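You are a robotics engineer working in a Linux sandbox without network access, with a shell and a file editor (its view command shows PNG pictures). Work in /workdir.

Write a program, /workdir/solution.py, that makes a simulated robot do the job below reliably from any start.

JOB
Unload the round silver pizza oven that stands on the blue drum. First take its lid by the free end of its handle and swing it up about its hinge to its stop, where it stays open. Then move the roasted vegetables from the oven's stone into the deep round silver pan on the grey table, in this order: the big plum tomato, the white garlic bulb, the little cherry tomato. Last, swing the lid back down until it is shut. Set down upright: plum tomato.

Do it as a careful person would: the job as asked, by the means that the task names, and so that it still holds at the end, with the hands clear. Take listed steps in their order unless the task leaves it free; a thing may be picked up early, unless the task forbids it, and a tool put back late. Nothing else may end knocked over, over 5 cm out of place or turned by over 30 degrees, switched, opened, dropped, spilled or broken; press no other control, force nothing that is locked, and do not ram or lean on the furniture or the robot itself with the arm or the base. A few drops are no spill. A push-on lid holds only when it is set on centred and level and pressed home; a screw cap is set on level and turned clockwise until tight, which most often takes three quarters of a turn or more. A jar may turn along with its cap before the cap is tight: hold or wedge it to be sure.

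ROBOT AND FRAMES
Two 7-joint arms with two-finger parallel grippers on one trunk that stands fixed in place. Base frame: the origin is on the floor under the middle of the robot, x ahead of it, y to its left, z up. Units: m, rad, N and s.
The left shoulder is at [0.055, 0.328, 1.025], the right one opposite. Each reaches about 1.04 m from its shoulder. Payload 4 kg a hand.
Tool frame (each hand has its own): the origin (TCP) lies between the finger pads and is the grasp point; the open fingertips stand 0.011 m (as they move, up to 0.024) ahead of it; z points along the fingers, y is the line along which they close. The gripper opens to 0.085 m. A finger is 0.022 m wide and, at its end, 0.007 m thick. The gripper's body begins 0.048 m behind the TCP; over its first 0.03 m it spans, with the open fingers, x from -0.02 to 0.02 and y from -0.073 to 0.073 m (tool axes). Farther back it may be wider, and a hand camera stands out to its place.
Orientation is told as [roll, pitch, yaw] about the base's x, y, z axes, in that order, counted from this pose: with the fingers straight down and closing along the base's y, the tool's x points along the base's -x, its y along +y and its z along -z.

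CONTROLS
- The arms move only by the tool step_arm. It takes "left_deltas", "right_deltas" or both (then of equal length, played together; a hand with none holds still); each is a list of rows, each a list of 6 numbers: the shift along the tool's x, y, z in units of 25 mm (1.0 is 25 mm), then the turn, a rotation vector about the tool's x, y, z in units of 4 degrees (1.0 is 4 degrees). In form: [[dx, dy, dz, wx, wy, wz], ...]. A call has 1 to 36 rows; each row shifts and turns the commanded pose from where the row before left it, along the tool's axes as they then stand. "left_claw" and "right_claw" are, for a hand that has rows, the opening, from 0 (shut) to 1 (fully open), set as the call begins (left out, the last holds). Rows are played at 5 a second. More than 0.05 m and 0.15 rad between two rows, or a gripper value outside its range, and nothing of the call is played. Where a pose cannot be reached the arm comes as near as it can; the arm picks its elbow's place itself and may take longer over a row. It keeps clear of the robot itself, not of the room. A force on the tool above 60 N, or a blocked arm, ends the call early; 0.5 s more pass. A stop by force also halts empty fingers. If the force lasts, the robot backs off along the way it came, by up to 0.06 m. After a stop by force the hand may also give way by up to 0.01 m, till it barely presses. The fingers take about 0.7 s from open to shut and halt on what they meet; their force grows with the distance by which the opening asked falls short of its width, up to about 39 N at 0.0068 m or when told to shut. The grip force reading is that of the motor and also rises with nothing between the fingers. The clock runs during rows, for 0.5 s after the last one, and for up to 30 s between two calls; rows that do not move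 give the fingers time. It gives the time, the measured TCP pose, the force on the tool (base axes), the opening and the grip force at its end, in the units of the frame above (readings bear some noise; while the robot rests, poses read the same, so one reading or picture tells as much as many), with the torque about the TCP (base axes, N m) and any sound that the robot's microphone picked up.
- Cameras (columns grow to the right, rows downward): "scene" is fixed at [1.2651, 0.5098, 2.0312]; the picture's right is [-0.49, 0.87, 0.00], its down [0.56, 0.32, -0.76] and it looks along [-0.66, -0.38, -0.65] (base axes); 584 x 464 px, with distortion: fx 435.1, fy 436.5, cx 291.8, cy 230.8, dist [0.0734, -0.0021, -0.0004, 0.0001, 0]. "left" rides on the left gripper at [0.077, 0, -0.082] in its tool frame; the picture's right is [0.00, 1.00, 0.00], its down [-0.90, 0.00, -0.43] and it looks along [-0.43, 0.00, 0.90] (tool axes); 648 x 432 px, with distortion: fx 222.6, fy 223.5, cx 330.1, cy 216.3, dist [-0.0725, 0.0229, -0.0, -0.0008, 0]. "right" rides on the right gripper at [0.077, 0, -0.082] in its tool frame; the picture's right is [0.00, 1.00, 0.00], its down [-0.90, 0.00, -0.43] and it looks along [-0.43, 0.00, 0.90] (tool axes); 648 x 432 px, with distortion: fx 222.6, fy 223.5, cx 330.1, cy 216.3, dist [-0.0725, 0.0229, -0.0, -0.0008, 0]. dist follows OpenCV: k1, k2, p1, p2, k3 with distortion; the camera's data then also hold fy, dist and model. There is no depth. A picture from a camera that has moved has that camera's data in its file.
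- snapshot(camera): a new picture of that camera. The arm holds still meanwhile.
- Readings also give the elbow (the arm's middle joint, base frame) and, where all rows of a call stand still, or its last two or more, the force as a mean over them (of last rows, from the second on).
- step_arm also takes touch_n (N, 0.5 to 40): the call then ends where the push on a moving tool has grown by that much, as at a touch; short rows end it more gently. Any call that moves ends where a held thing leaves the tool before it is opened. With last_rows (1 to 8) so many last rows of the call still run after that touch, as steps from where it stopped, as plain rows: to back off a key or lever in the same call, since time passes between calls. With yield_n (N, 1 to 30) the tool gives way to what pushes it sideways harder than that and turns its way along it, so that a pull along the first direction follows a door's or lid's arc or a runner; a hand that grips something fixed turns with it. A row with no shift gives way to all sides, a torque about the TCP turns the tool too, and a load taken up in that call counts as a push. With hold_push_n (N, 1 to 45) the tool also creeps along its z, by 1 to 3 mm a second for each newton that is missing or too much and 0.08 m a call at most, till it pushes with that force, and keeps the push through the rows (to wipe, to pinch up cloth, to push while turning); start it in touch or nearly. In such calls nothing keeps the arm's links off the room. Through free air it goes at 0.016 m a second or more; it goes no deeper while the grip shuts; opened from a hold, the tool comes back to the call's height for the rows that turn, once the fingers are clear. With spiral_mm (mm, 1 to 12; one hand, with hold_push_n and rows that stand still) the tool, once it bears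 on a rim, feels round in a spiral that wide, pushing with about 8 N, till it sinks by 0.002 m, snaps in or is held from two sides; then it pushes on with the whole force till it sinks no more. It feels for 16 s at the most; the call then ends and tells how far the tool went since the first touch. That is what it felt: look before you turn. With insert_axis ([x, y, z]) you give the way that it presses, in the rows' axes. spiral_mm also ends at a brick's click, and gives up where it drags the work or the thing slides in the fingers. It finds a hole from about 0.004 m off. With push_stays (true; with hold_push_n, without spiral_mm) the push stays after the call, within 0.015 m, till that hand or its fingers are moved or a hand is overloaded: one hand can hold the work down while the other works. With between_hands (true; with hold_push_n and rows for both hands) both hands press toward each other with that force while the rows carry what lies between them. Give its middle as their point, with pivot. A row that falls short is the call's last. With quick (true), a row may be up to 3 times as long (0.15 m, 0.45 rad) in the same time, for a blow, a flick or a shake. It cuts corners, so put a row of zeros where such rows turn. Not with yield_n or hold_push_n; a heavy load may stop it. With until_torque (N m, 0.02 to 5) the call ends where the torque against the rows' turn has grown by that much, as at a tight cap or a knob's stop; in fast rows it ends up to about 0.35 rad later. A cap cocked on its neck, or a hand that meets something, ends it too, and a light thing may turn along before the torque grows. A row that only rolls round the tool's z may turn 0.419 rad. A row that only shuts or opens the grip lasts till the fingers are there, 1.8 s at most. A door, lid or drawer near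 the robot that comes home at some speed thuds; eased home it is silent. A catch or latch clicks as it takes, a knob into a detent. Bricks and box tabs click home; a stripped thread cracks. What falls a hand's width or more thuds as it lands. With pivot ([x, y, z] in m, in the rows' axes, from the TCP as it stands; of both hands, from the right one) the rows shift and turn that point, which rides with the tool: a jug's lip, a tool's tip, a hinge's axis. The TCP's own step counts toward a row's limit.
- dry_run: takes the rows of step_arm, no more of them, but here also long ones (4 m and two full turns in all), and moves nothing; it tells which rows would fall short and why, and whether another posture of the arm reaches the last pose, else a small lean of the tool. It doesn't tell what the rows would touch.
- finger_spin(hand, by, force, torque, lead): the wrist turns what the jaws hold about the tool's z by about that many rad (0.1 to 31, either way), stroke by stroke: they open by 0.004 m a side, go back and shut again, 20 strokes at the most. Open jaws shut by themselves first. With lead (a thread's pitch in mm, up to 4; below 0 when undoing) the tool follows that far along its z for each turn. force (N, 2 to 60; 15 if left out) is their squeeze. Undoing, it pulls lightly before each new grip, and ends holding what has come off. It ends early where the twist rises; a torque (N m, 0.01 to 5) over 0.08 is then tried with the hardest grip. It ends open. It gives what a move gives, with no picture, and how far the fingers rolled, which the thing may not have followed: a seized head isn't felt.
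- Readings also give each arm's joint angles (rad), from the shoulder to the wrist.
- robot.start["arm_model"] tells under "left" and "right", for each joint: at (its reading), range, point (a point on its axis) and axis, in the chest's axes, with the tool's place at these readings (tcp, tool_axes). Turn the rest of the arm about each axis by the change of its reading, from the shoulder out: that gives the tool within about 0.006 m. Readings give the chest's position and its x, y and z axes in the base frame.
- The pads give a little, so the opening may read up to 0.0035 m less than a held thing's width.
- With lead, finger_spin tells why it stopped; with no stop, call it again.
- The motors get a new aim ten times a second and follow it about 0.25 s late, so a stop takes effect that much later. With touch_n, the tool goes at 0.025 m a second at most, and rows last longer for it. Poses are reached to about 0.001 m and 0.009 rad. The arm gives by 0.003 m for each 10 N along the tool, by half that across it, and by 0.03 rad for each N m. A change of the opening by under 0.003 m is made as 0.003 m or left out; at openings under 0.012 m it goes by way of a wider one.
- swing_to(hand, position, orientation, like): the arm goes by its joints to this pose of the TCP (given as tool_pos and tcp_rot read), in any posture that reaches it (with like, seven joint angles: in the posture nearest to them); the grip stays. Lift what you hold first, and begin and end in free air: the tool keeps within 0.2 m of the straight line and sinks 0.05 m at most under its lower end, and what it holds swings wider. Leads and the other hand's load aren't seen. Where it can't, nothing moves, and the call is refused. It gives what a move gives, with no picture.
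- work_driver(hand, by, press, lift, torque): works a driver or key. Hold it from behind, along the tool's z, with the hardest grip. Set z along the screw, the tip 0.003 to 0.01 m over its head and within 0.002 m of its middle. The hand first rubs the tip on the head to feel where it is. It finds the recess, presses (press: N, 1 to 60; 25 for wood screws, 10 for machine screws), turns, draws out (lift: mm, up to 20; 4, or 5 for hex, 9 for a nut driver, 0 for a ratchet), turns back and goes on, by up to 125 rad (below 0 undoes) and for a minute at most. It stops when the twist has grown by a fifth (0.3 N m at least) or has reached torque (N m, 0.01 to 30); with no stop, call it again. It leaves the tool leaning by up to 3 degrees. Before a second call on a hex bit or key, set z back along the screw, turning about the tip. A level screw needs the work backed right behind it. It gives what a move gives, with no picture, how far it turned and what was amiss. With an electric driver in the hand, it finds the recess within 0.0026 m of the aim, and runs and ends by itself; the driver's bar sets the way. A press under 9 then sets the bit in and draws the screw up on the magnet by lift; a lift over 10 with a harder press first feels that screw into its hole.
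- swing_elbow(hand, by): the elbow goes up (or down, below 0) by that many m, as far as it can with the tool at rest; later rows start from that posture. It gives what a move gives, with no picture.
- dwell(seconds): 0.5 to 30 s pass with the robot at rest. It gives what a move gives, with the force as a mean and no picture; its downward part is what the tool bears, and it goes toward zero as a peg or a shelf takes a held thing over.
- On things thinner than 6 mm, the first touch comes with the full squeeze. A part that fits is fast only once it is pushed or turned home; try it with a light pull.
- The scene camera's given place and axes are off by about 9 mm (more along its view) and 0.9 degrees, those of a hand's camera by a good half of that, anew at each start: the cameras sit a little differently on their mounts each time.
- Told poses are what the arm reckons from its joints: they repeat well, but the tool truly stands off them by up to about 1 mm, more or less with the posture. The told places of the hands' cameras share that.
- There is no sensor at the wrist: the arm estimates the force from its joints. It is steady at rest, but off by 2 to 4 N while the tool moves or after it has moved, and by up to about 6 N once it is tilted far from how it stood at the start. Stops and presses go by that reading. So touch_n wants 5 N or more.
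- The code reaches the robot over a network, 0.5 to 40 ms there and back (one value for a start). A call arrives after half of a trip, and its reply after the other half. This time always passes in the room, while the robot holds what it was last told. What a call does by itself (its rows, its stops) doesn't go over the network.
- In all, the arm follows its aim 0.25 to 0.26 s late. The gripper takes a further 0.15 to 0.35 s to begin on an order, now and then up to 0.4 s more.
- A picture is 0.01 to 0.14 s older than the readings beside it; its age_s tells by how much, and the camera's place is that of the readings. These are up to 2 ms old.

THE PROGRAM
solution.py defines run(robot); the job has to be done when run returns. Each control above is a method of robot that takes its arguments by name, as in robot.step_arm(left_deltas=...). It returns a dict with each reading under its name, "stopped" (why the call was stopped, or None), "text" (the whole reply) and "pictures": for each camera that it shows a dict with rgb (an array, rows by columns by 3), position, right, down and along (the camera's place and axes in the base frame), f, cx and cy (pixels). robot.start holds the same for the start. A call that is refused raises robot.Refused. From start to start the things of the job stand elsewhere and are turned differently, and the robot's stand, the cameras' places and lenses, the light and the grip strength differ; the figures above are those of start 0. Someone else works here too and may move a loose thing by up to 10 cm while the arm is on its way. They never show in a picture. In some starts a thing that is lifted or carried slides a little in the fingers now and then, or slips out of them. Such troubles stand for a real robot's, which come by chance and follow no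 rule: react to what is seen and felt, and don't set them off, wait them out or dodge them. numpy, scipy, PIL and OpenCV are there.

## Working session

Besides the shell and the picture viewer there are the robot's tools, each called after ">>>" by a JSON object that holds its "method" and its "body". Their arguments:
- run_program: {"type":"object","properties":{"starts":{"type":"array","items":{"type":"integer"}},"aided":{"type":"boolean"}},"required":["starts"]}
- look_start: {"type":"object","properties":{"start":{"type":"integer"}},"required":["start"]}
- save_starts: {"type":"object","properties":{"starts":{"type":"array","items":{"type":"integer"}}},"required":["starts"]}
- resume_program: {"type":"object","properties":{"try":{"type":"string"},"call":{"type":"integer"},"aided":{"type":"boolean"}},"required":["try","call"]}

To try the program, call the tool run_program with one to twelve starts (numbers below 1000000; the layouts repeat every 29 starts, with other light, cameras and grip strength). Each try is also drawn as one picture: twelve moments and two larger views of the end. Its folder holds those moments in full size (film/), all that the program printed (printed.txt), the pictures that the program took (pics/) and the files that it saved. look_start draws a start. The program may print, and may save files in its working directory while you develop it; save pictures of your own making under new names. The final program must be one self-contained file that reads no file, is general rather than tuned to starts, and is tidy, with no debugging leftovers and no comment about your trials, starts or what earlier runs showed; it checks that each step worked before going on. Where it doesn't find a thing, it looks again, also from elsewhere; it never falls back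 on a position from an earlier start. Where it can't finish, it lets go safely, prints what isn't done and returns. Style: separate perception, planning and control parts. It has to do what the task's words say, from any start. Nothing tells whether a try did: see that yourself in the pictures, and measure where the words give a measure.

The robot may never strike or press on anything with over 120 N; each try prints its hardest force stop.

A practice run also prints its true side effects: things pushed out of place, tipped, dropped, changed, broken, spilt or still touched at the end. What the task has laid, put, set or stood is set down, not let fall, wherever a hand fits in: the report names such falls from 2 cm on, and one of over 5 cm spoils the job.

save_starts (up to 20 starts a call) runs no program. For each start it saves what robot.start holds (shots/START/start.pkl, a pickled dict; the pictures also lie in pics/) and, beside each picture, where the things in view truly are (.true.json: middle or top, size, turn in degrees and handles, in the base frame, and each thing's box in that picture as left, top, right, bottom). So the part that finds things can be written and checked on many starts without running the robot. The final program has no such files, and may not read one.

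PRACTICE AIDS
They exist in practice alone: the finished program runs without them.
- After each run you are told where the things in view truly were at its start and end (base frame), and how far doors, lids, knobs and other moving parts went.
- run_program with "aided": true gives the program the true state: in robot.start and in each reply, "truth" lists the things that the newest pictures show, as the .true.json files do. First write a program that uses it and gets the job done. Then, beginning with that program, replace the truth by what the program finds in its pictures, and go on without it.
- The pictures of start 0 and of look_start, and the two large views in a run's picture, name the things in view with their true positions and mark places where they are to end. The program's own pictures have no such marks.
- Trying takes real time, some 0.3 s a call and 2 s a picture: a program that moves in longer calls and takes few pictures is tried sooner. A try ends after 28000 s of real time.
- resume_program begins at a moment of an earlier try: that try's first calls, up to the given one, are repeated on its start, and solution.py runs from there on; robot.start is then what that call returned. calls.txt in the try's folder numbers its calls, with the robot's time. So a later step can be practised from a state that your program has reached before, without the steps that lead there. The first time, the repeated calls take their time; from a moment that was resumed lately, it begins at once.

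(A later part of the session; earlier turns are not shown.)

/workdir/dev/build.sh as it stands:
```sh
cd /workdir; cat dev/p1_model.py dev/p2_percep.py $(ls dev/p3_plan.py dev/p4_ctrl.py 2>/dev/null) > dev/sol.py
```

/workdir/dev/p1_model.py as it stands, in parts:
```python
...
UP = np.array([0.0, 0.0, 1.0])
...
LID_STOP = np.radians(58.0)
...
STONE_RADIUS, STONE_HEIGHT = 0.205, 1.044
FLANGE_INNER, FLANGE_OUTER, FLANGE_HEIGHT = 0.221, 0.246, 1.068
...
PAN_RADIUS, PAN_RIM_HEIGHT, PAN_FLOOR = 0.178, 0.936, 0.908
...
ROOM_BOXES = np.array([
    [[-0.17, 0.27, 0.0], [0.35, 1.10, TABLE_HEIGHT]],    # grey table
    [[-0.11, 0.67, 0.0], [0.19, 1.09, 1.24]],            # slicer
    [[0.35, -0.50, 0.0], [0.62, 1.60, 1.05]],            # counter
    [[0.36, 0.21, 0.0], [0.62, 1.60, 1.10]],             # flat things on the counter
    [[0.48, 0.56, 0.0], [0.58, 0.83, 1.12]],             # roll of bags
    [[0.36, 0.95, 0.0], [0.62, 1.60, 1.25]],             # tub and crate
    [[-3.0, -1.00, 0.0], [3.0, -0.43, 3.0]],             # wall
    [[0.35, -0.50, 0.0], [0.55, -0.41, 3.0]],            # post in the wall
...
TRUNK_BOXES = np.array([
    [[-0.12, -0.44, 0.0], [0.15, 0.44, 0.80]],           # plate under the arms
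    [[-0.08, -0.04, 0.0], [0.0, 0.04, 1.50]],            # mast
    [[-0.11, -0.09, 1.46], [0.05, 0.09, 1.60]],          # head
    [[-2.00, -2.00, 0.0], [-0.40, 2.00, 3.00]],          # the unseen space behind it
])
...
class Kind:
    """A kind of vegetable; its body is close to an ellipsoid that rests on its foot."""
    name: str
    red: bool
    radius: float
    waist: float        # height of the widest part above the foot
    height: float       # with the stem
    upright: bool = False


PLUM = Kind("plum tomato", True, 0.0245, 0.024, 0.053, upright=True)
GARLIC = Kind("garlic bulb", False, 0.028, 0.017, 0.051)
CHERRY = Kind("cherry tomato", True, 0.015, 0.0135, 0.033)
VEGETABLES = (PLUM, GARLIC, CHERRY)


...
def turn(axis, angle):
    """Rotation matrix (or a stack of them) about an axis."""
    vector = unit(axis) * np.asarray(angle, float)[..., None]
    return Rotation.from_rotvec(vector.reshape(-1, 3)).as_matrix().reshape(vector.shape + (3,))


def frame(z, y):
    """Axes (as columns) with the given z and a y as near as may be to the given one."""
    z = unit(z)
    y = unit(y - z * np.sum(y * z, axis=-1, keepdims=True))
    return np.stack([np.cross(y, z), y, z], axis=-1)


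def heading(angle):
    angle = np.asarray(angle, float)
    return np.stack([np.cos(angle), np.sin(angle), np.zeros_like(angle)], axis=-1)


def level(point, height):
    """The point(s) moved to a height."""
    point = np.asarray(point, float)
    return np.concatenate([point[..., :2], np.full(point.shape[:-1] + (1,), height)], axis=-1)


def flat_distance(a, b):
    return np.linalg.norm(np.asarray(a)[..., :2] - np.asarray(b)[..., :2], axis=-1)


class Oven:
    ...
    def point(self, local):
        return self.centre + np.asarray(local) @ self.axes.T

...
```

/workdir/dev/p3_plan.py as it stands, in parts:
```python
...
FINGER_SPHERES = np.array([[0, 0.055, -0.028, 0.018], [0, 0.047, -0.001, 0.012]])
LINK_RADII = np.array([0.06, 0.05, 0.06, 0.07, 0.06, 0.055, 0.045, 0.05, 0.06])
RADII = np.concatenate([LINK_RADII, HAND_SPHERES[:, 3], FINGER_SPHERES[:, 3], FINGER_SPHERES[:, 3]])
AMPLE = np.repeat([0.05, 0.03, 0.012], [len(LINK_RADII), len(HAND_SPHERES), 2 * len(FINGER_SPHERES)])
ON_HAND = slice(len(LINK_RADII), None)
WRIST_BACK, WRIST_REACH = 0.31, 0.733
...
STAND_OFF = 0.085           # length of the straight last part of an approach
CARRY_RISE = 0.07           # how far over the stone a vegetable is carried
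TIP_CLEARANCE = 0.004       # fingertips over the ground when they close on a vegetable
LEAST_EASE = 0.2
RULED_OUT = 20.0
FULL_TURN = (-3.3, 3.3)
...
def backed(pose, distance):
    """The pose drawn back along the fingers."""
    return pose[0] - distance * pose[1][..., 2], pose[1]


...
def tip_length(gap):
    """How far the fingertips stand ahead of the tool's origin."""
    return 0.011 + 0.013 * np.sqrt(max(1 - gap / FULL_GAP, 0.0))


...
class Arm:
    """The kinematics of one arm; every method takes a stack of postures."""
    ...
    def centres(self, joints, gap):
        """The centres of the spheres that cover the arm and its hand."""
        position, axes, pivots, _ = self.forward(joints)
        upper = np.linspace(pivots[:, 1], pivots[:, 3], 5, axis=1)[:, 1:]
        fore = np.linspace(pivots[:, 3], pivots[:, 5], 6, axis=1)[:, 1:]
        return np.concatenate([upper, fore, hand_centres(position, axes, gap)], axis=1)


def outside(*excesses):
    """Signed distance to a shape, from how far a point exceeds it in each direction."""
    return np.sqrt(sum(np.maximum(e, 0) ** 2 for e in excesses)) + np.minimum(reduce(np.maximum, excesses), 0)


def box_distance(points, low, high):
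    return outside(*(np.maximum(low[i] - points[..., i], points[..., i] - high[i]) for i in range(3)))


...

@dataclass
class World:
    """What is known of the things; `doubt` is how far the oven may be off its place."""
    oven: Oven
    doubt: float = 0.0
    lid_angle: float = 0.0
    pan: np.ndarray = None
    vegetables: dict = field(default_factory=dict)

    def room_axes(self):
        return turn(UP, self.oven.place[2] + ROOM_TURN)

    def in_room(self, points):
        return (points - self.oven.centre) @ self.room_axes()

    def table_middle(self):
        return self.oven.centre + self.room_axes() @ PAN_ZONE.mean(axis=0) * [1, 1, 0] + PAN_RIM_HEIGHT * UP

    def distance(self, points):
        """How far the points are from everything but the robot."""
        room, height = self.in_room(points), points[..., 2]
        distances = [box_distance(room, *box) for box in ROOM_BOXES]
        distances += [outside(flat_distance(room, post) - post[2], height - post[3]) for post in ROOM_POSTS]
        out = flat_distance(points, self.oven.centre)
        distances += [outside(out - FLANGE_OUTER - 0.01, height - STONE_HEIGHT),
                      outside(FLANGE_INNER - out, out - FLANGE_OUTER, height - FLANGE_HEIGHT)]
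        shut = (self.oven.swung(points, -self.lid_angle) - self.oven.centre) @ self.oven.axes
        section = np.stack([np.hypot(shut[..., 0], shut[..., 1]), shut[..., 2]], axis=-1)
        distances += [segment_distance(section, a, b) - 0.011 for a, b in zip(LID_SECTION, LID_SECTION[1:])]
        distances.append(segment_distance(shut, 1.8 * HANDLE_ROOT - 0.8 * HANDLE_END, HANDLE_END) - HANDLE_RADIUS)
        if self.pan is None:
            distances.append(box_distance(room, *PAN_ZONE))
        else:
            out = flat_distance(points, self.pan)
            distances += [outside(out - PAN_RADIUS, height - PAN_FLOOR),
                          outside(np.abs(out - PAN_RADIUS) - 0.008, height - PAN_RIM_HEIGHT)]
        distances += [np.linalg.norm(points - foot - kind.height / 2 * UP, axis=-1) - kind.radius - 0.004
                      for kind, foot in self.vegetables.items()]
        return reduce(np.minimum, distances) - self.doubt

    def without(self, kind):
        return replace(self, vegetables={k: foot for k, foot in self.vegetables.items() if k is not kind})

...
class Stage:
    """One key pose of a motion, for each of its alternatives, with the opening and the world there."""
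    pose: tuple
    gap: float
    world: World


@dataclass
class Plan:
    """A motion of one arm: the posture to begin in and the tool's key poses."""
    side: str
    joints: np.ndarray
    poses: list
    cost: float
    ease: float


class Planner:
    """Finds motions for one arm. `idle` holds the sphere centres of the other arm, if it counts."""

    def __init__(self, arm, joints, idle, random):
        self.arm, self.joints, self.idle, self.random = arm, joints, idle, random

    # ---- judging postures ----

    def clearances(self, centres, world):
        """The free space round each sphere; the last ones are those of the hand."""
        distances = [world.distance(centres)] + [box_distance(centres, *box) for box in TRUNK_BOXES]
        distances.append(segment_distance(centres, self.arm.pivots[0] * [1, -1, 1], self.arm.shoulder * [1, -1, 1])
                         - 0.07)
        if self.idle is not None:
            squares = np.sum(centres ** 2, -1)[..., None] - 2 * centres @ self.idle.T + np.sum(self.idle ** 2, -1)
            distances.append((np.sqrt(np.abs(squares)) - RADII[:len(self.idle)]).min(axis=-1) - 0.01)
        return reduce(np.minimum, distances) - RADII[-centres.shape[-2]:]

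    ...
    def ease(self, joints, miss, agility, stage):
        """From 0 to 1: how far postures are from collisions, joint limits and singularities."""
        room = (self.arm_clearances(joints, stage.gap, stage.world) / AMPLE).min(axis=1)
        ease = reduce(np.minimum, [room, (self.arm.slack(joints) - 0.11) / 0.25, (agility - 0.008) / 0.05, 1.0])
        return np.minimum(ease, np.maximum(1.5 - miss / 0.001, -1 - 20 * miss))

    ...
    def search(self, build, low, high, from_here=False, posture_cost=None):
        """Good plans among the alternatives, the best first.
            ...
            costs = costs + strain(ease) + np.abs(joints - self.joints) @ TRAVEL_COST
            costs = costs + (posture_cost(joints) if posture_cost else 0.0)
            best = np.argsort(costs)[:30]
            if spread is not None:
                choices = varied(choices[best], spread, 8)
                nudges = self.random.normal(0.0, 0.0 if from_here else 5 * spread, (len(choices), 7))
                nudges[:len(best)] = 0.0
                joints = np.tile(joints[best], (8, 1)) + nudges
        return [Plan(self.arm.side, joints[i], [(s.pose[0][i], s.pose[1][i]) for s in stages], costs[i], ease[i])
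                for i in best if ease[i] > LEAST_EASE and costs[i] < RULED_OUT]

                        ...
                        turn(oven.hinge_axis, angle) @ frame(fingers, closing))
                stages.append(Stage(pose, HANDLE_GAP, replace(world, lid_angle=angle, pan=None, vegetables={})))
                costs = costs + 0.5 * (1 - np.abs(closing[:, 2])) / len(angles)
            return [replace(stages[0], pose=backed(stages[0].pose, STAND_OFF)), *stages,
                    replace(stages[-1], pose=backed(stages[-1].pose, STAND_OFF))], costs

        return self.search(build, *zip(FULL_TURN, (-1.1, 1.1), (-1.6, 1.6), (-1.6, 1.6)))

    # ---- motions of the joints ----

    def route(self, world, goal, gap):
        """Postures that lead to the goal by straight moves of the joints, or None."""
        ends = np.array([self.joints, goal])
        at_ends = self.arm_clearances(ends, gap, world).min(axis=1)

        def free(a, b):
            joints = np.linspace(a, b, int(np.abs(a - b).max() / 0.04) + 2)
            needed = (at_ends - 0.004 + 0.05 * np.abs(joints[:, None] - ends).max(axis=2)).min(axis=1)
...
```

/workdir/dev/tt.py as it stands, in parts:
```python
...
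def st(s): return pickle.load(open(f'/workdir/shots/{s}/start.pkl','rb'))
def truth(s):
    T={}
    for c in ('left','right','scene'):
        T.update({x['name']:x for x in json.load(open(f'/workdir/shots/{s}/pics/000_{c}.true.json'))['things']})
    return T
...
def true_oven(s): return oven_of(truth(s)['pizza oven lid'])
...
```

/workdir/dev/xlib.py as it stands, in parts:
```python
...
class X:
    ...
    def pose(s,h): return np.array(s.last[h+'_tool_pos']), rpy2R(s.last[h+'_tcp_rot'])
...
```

View /tmp/m.png

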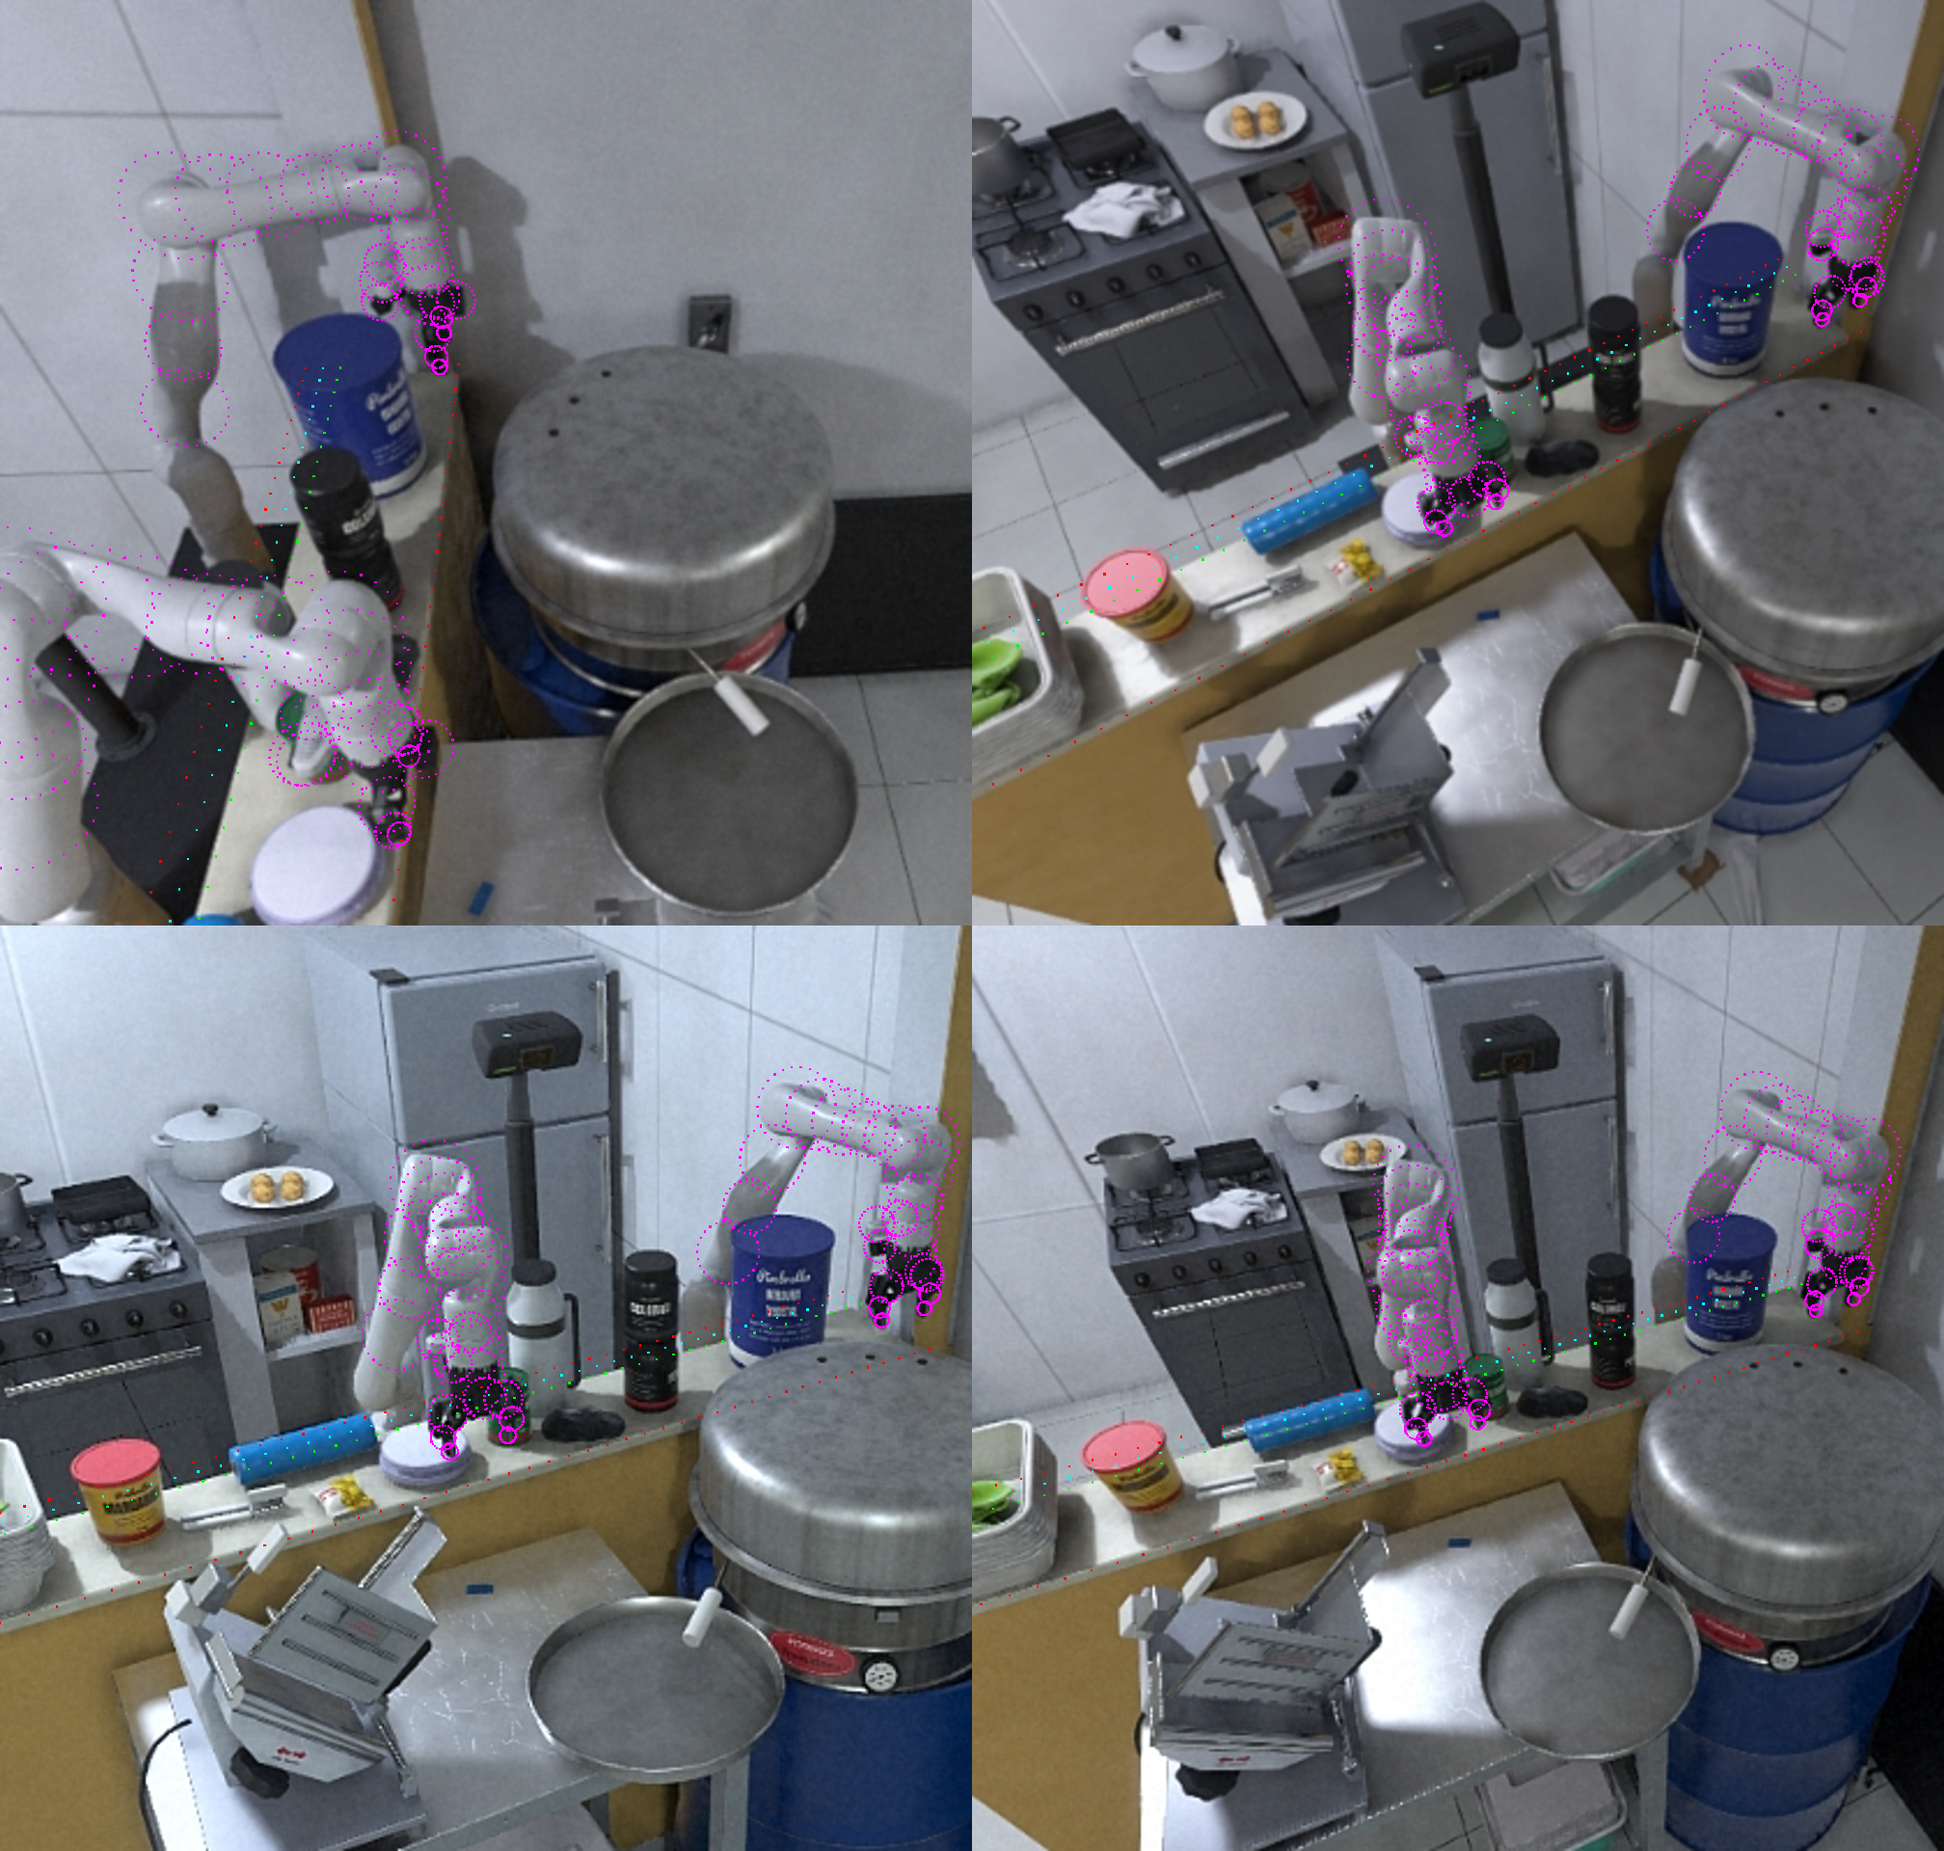

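```bash
cd /workdir; python3 - <<'E'
s=open('dev/p1_model.py').read()
a=s.index("    [[0.35, -0.50, 0.0], [0.62, 1.60, 1.05]]"); b=s.index("    [[-3.0, -1.00, 0.0]")
s=s[:a]+'''    [[0.35, -0.50, 0.0], [0.575, 1.60, 1.05]],           # counter
    [[0.36, 0.21, 0.0], [0.50, 0.95, 1.095]],            # flat things on the counter
    [[0.495, 0.585, 0.0], [0.565, 0.815, 1.117]],        # roll of bags
    [[0.36, 0.95, 0.0], [0.62, 1.60, 1.25]],             # tub and crate
'''+s[b:]
open('dev/p1_model.py','w').write(s)

s=open('dev/p3_plan.py').read()
s=s.replace("LINK_RADII = np.array([0.06, 0.05, 0.06, 0.07, 0.06, 0.055, 0.045, 0.05, 0.06])","LINK_RADII = np.array([0.058, 0.048, 0.058, 0.068, 0.058, 0.05, 0.042, 0.046, 0.056])")
s=s.replace('''ON_HAND = slice''','''GROUND_GIVE = np.where(AMPLE < 0.02, 0.01, 0.0)      # the fingers are meant to come near the ground
ON_HAND = slice''')
s=s.replace('''    def distance(self, points):
        """How far the points are from everything but the robot."""
        room, height = self.in_room(points), points[..., 2]
''','''    def distance(self, points, give=0.0):
        """How far the points are from everything but the robot, with the ground `give` lower."""
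        room, height = self.in_room(points + np.multiply.outer(give, UP)), points[..., 2]
''')
s=s.replace("outside(out - FLANGE_OUTER - 0.01, height - STONE_HEIGHT)","outside(out - FLANGE_OUTER - 0.01, height + give - STONE_HEIGHT)")
s=s.replace("outside(out - PAN_RADIUS, height - PAN_FLOOR)","outside(out - PAN_RADIUS, height + give - PAN_FLOOR)")
s=s.replace('''        distances = [world.distance(centres)] + [box_distance(centres, *box) for box in TRUNK_BOXES]
''','''        distances = [world.distance(centres, GROUND_GIVE[-centres.shape[-2]:])]
        distances += [box_distance(centres, *box) for box in TRUNK_BOXES]
''')
s=s.replace('''    world: World


@dataclass
class Plan:
    """A motion of one arm: the posture to begin in and the tool's key poses."""
    side: str
    joints: np.ndarray
    poses: list
    cost: float
    ease: float
''','''    world: World

    def only(self, index):
        return replace(self, pose=(self.pose[0][index], self.pose[1][index]))


@dataclass
class Plan:
    """A motion of one arm: the posture to begin in and its stages."""
    side: str
    joints: np.ndarray
    stages: list
    cost: float
    ease: float

    @property
    def poses(self):
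        return [stage.pose for stage in self.stages]
''')
s=s.replace("[(s.pose[0][i], s.pose[1][i]) for s in stages], costs[i], ease[i])","[stage.only(i) for stage in stages], costs[i], ease[i])")
s=s.replace('''    # ---- motions of the joints ----
''','''    def transfer(self, world, thing):
        """Hover over a vegetable, take it, lift it, carry it over the pan, set it down, draw back."""
        kind, world = thing.kind, world.without(thing.kind)
        ground = thing.centre[2] - kind.waist

        def build(choices):
            tilt, around, side = choices[:, :3].T
            fingers = heading(around) * np.sin(tilt)[:, None] - np.outer(np.cos(tilt), UP)
            axes = frame(fingers, heading(around + np.pi / 2 * np.where(side > 0, 1, -1)))
            offset = grip_offset(kind, axes)
            grip = (thing.centre - (axes @ offset[..., None])[..., 0], axes)
            lifted = (grip[0] + (CARRY_RISE + max(PAN_RIM_HEIGHT - ground, 0.0)) * UP, axes)
            stages, costs = delivery(world, thing, lifted, offset, choices[:, 3:])
            return ([Stage(pose, kind.opening, world) for pose in (backed(grip, STAND_OFF), grip, lifted)] + stages,
                    costs + 0.5 * tilt ** 2)

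        return self.search(build, *zip((0.0, 1.35), FULL_TURN, (-1.0, 1.0), *DELIVERY_RANGES))

    def set_down(self, world, thing, pose):
        """From the tool's pose now: carry the held vegetable over the pan, set it down, draw back."""
        world = world.without(thing.kind)

        def build(choices):
            here = (np.tile(pose[0], (len(choices), 1)), np.tile(pose[1], (len(choices), 1, 1)))
            stages, costs = delivery(world, thing, here, (thing.centre - pose[0]) @ pose[1], choices)
            return ([Stage(here, 2 * thing.kind.radius, world)] + stages,
                    costs + 2 * flat_distance(here[0], stages[0].pose[0]))

        return self.search(build, *zip(*DELIVERY_RANGES), from_here=True)

    # ---- motions of the joints ----
''')
s=s.replace('''class Planner:''','''def grip_offset(kind, axes):
    """Where in the tool frame to have a vegetable's middle: deep on the pads, the tips off the ground."""
    sine, cosine = np.abs(axes[:, 2, 0]), np.maximum(-axes[:, 2, 2], 0.05)
    spare = kind.waist - TIP_CLEARANCE
    from_side = np.minimum(spare / (sine + cosine) + 0.004 * (1 - sine) ** 4, PAD_HALF_WIDTH)
    from_tip = np.minimum((spare - from_side * sine) / cosine, 0.017)
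    return np.stack([(from_side - PAD_HALF_WIDTH) * np.sign(axes[:, 2, 0]), np.zeros(len(axes)),
                     tip_length(2 * kind.radius) - from_tip], axis=-1)


def delivery(world, thing, carried, offset, choices):
    """The stages over the pan, on its floor and drawn back, and their costs.

    `offset` is the vegetable's middle in the tool frame; choices are a turn about the vertical
    and a place relative to the pan's middle. A leaning vegetable is righted on the way.
    """
    kind = thing.kind
    spot = level(world.pan, PAN_FLOOR + kind.waist) + level(choices[:, 1:], 0.0)
    axes = turn(UP, choices[:, 0]) @ thing.righting() @ carried[1]
    down = (spot - (axes @ offset[..., None])[..., 0], axes)
    over = (level(down[0], 0.0) + carried[0] * UP, axes)
    lowest = (down[0][:, 2] + axes[:, 2, 2] * tip_length(2 * kind.radius)
              - np.abs(axes[:, 2, :2]) @ [PAD_HALF_WIDTH, kind.opening / 2 + 0.007])
    off_middle = flat_distance(spot, world.pan)
    costs = (0.1 * np.abs(choices[:, 0]) + 2 * off_middle + 100 * np.maximum(off_middle - 0.1, 0.0)
             + 100 * np.maximum(ROOM_BOXES[0, 0, 0] + 0.05 - world.in_room(spot)[:, 0], 0.0)
             + 1000 * np.maximum(PAN_FLOOR + 0.002 - lowest, 0.0))
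    for other in world.vegetables.values():
        apart = flat_distance(spot, other.centre) - kind.radius - other.kind.radius
        costs += 30 * np.maximum(0.045 - apart, 0.0) + RULED_OUT * (apart < 0.015)
    return [Stage(pose, kind.opening, world) for pose in (over, down, backed(down, STAND_OFF))], costs


class Planner:''')
s=s.replace('''RULED_OUT = 20.0''','''PAD_HALF_WIDTH = 0.011
DELIVERY_RANGES = ((-2.0, 2.0), (-0.12, 0.12), (-0.12, 0.12))
RULED_OUT = 20.0''')
s=s.replace('''        distances += [np.linalg.norm(points - foot - kind.height / 2 * UP, axis=-1) - kind.radius - 0.004
                      for kind, foot in self.vegetables.items()]''','''        distances += [np.linalg.norm(points - thing.centre, axis=-1) - thing.kind.radius - 0.006
                      for thing in self.vegetables.values()]''')
s=s.replace("{k: foot for k, foot in self.vegetables.items() if k is not kind}","{k: thing for k, thing in self.vegetables.items() if k is not kind}")
open('dev/p3_plan.py','w').write(s)

s=open('dev/p1_model.py').read()
s=s.replace('''    upright: bool = False

''','''    upright: bool = False

    @property
    def opening(self):
        """The opening with which the fingers come to it."""
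        return min(2 * self.radius + 0.03, 0.085)

''',1)
s+='''

@dataclass
class Vegetable:
    """A vegetable with the middle of its body and, where it was seen, the way its stem points."""
    kind: Kind
    centre: np.ndarray
    stem: np.ndarray = None

    def lean(self):
        return 0.0 if self.stem is None else np.arccos(np.clip(self.stem[2], -1.0, 1.0))

    def righting(self, most=np.radians(100.0)):
        """The turn towards upright, for a kind that has to stand so."""
        if not self.kind.upright or self.lean() < np.radians(8.0):
            return np.eye(3)
        return turn(np.cross(self.stem, UP), min(self.lean(), most))
'''
open('dev/p1_model.py','w').write(s)
E
cat > dev/t4.py <<'E'
from tt import *
rng=np.random.default_rng(0)
for s in [int(a) for a in sys.argv[1:]]:
    S=st(s); o=true_oven(s); W=World(o,lid_angle=LID_STOP,pan=np.array(truth(s)['deep pizza pan']['centre'])); arms={h:Arm(S,h) for h in ('left','right')}
    for kind in (PLUM,CHERRY):
      for x,y in ((.15,0),(0,0),(-.15,0),(0,.16),(0,-.16),(-.1,.11),(-.1,-.11),(.11,.11),(.11,-.11)):
        out=''
        for h,a in arms.items():
            P=Planner(a,a.known_joints,None,rng); t=time.time()
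            r=P.transfer(W,Vegetable(kind,o.point([x,y,STONE_HEIGHT+kind.waist])))
            out+=f' | {h} {time.time()-t:.1f}s '+(f'c{r[0].cost:.2f} e{r[0].ease:.2f} tilt{np.degrees(np.arccos(-r[0].poses[1][1][2,2])):.0f}' if r else 'none               ')
        print(s,kind.name[:4],(x,y),out)
E
sh dev/build.sh; python3 dev/t3.py 3 | grep -A1 lid; python3 dev/t4.py 0 3 > /tmp/o1 & python3 dev/t4.py 9 26 > /tmp/o2; wait; cat /tmp/o1 /tmp/o2
```

```text
   lid 1.4s 0 []
3 right rest 0.2s (np.float64(0.06), array([ 0.19 , -0.657,  1.211]), array([ 0.475, -0.495,  1.381,  1.358,  0.062,  1.666, -2.624]))
   lid 1.4s 30 [(np.float64(0.93), np.float64(0.6)), (np.float64(0.97), np.float64(0.54)), (np.float64(0.99), np.float64(0.53))]
      z [-0.09   0.874 -0.477] y [-0.213 -0.485 -0.848] slip 35.0 [-0.224  0.86  -0.119  0.992 -1.051  0.827 -0.342]
0 plum (0.15, 0)  | left 1.4s c0.21 e1.00 tilt25 | right 1.4s c0.40 e0.98 tilt35
0 plum (0, 0)  | left 1.5s c0.55 e1.00 tilt47 | right 1.4s c0.42 e1.00 tilt36
0 plum (-0.15, 0)  | left 1.5s none                | right 1.5s c0.49 e1.00 tilt41
0 plum (0, 0.16)  | left 1.6s c0.89 e0.90 tilt51 | right 1.5s c0.49 e0.92 tilt37
0 plum (0, -0.16)  | left 1.4s c0.87 e0.78 tilt52 | right 1.4s c0.46 e1.00 tilt36
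0 plum (-0.1, 0.11)  | left 1.6s c1.51 e0.46 tilt58 | right 1.7s c0.45 e1.00 tilt37
0 plum (-0.1, -0.11)  | left 1.6s c2.30 e0.21 tilt62 | right 1.5s c0.47 e1.00 tilt39
0 plum (0.11, 0.11)  | left 1.5s c0.28 e1.00 tilt28 | right 1.5s c0.46 e1.00 tilt33
0 plum (0.11, -0.11)  | left 1.6s c0.57 e0.90 tilt36 | right 1.4s c0.41 e1.00 tilt34
0 cher (0.15, 0)  | left 1.5s c0.25 e1.00 tilt24 | right 1.5s c0.39 e0.99 tilt35
0 cher (0, 0)  | left 1.5s c0.55 e1.00 tilt46 | right 1.6s c0.44 e1.00 tilt34
0 cher (-0.15, 0)  | left 1.7s none                | right 1.7s c0.49 e1.00 tilt38
0 cher (0, 0.16)  | left 1.6s c0.69 e0.94 tilt44 | right 1.7s c0.41 e1.00 tilt29
0 cher (0, -0.16)  | left 1.6s c0.75 e0.85 tilt52 | right 1.4s c0.48 e1.00 tilt38
0 cher (-0.1, 0.11)  | left 1.7s c1.33 e0.55 tilt57 | right 1.7s c0.47 e1.00 tilt38
0 cher (-0.1, -0.11)  | left 1.5s c1.89 e0.28 tilt61 | right 1.5s c0.44 e1.00 tilt41
0 cher (0.11, 0.11)  | left 1.5s c0.34 e0.99 tilt27 | right 1.5s c0.48 e0.98 tilt36
0 cher (0.11, -0.11)  | left 1.4s c0.33 e0.99 tilt35 | right 1.4s c0.43 e1.00 tilt28
3 plum (0.15, 0)  | left 1.3s none                | right 1.4s none               
3 plum (0, 0)  | left 1.4s none                | right 1.5s none               
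3 plum (-0.15, 0)  | left 1.5s none                | right 1.6s none               
3 plum (0, 0.16)  | left 1.5s none                | right 1.5s none               
3 plum (0, -0.16)  | left 1.4s none                | right 1.3s c0.79 e0.78 tilt40
3 plum (-0.1, 0.11)  | left 1.6s none                | right 1.6s none               
3 plum (-0.1, -0.11)  | left 1.5s none                | right 1.6s c1.50 e0.33 tilt47
3 plum (0.11, 0.11)  | left 1.4s none                | right 1.7s none               
3 plum (0.11, -0.11)  | left 1.3s none                | right 1.3s c1.12 e0.54 tilt43
3 cher (0.15, 0)  | left 1.4s none                | right 1.3s none               
3 cher (0, 0)  | left 1.4s none                | right 1.4s none               
3 cher (-0.15, 0)  | left 1.5s none                | right 1.6s none               
3 cher (0, 0.16)  | left 1.5s none                | right 1.5s none               
3 cher (0, -0.16)  | left 1.5s none                | right 1.4s c0.69 e0.89 tilt38
3 cher (-0.1, 0.11)  | left 1.6s none                | right 1.6s none               
3 cher (-0.1, -0.11)  | left 1.5s none                | right 1.5s c1.53 e0.40 tilt48
3 cher (0.11, 0.11)  | left 1.5s none                | right 1.4s none               
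3 cher (0.11, -0.11)  | left 1.3s none                | right 1.4s c1.04 e0.60 tilt44
9 plum (0.15, 0)  | left 1.5s c0.42 e1.00 tilt32 | right 1.4s c0.51 e1.00 tilt30
9 plum (0, 0)  | left 1.5s c1.09 e0.85 tilt52 | right 1.5s c0.65 e1.00 tilt48
9 plum (-0.15, 0)  | left 1.6s none                | right 1.6s none               
9 plum (0, 0.16)  | left 1.6s c2.15 e0.24 tilt61 | right 1.6s c1.01 e0.81 tilt53
9 plum (0, -0.16)  | left 1.4s c1.40 e0.50 tilt53 | right 1.4s c1.44 e0.50 tilt58
9 plum (-0.1, 0.11)  | left 1.6s none                | right 1.6s c1.03 e0.75 tilt52
9 plum (-0.1, -0.11)  | left 1.5s none                | right 1.5s none               
9 plum (0.11, 0.11)  | left 1.5s c1.30 e0.44 tilt43 | right 1.5s c0.46 e1.00 tilt34
9 plum (0.11, -0.11)  | left 1.6s c0.51 e1.00 tilt33 | right 1.5s c0.77 e0.92 tilt49
9 cher (0.15, 0)  | left 1.5s c0.39 e1.00 tilt31 | right 1.4s c0.46 e1.00 tilt29
9 cher (0, 0)  | left 1.5s c0.92 e0.90 tilt51 | right 1.6s c0.63 e1.00 tilt46
9 cher (-0.15, 0)  | left 1.6s none                | right 1.6s none               
9 cher (0, 0.16)  | left 1.6s c1.83 e0.34 tilt58 | right 1.6s c0.69 e0.90 tilt41
9 cher (0, -0.16)  | left 1.5s c1.01 e0.74 tilt48 | right 1.4s c1.23 e0.58 tilt56
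9 cher (-0.1, 0.11)  | left 1.6s none                | right 1.7s c0.96 e0.81 tilt53
9 cher (-0.1, -0.11)  | left 1.6s c2.20 e0.24 tilt61 | right 1.5s none               
9 cher (0.11, 0.11)  | left 1.5s c0.95 e0.72 tilt41 | right 1.4s c0.46 e1.00 tilt28
9 cher (0.11, -0.11)  | left 1.5s c0.45 e0.99 tilt34 | right 1.3s c0.57 e0.97 tilt43
26 plum (0.15, 0)  | left 1.4s none                | right 1.4s c0.09 e1.00 tilt9
26 plum (0, 0)  | left 1.5s none                | right 1.5s c0.19 e0.95 tilt17
26 plum (-0.15, 0)  | left 1.6s none                | right 1.6s c0.29 e1.00 tilt33
26 plum (0, 0.16)  | left 1.6s none                | right 1.6s c0.23 e1.00 tilt26
26 plum (0, -0.16)  | left 1.4s none                | right 1.5s c0.24 e1.00 tilt26
26 plum (-0.1, 0.11)  | left 1.7s none                | right 1.5s c0.37 e1.00 tilt37
26 plum (-0.1, -0.11)  | left 1.5s none                | right 1.5s c0.25 e1.00 tilt30
26 plum (0.11, 0.11)  | left 1.5s none                | right 1.5s c0.11 e1.00 tilt8
26 plum (0.11, -0.11)  | left 1.3s none                | right 1.4s c0.15 e1.00 tilt12
26 cher (0.15, 0)  | left 1.3s none                | right 1.3s c0.12 e1.00 tilt12
26 cher (0, 0)  | left 1.6s none                | right 1.5s c0.15 e1.00 tilt20
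26 cher (-0.15, 0)  | left 1.6s none                | right 1.6s c0.36 e1.00 tilt35
26 cher (0, 0.16)  | left 1.6s none                | right 1.6s c0.23 e1.00 tilt17
26 cher (0, -0.16)  | left 1.4s none                | right 1.5s c0.23 e1.00 tilt25
26 cher (-0.1, 0.11)  | left 1.7s none                | right 1.6s c0.34 e1.00 tilt31
26 cher (-0.1, -0.11)  | left 1.6s none                | right 1.5s c0.27 e1.00 tilt31
26 cher (0.11, 0.11)  | left 1.4s c1.64 e0.35 tilt52 | right 1.4s c0.13 e1.00 tilt10
26 cher (0.11, -0.11)  | left 1.4s none                | right 1.4s c0.13 e1.00 tilt12
```

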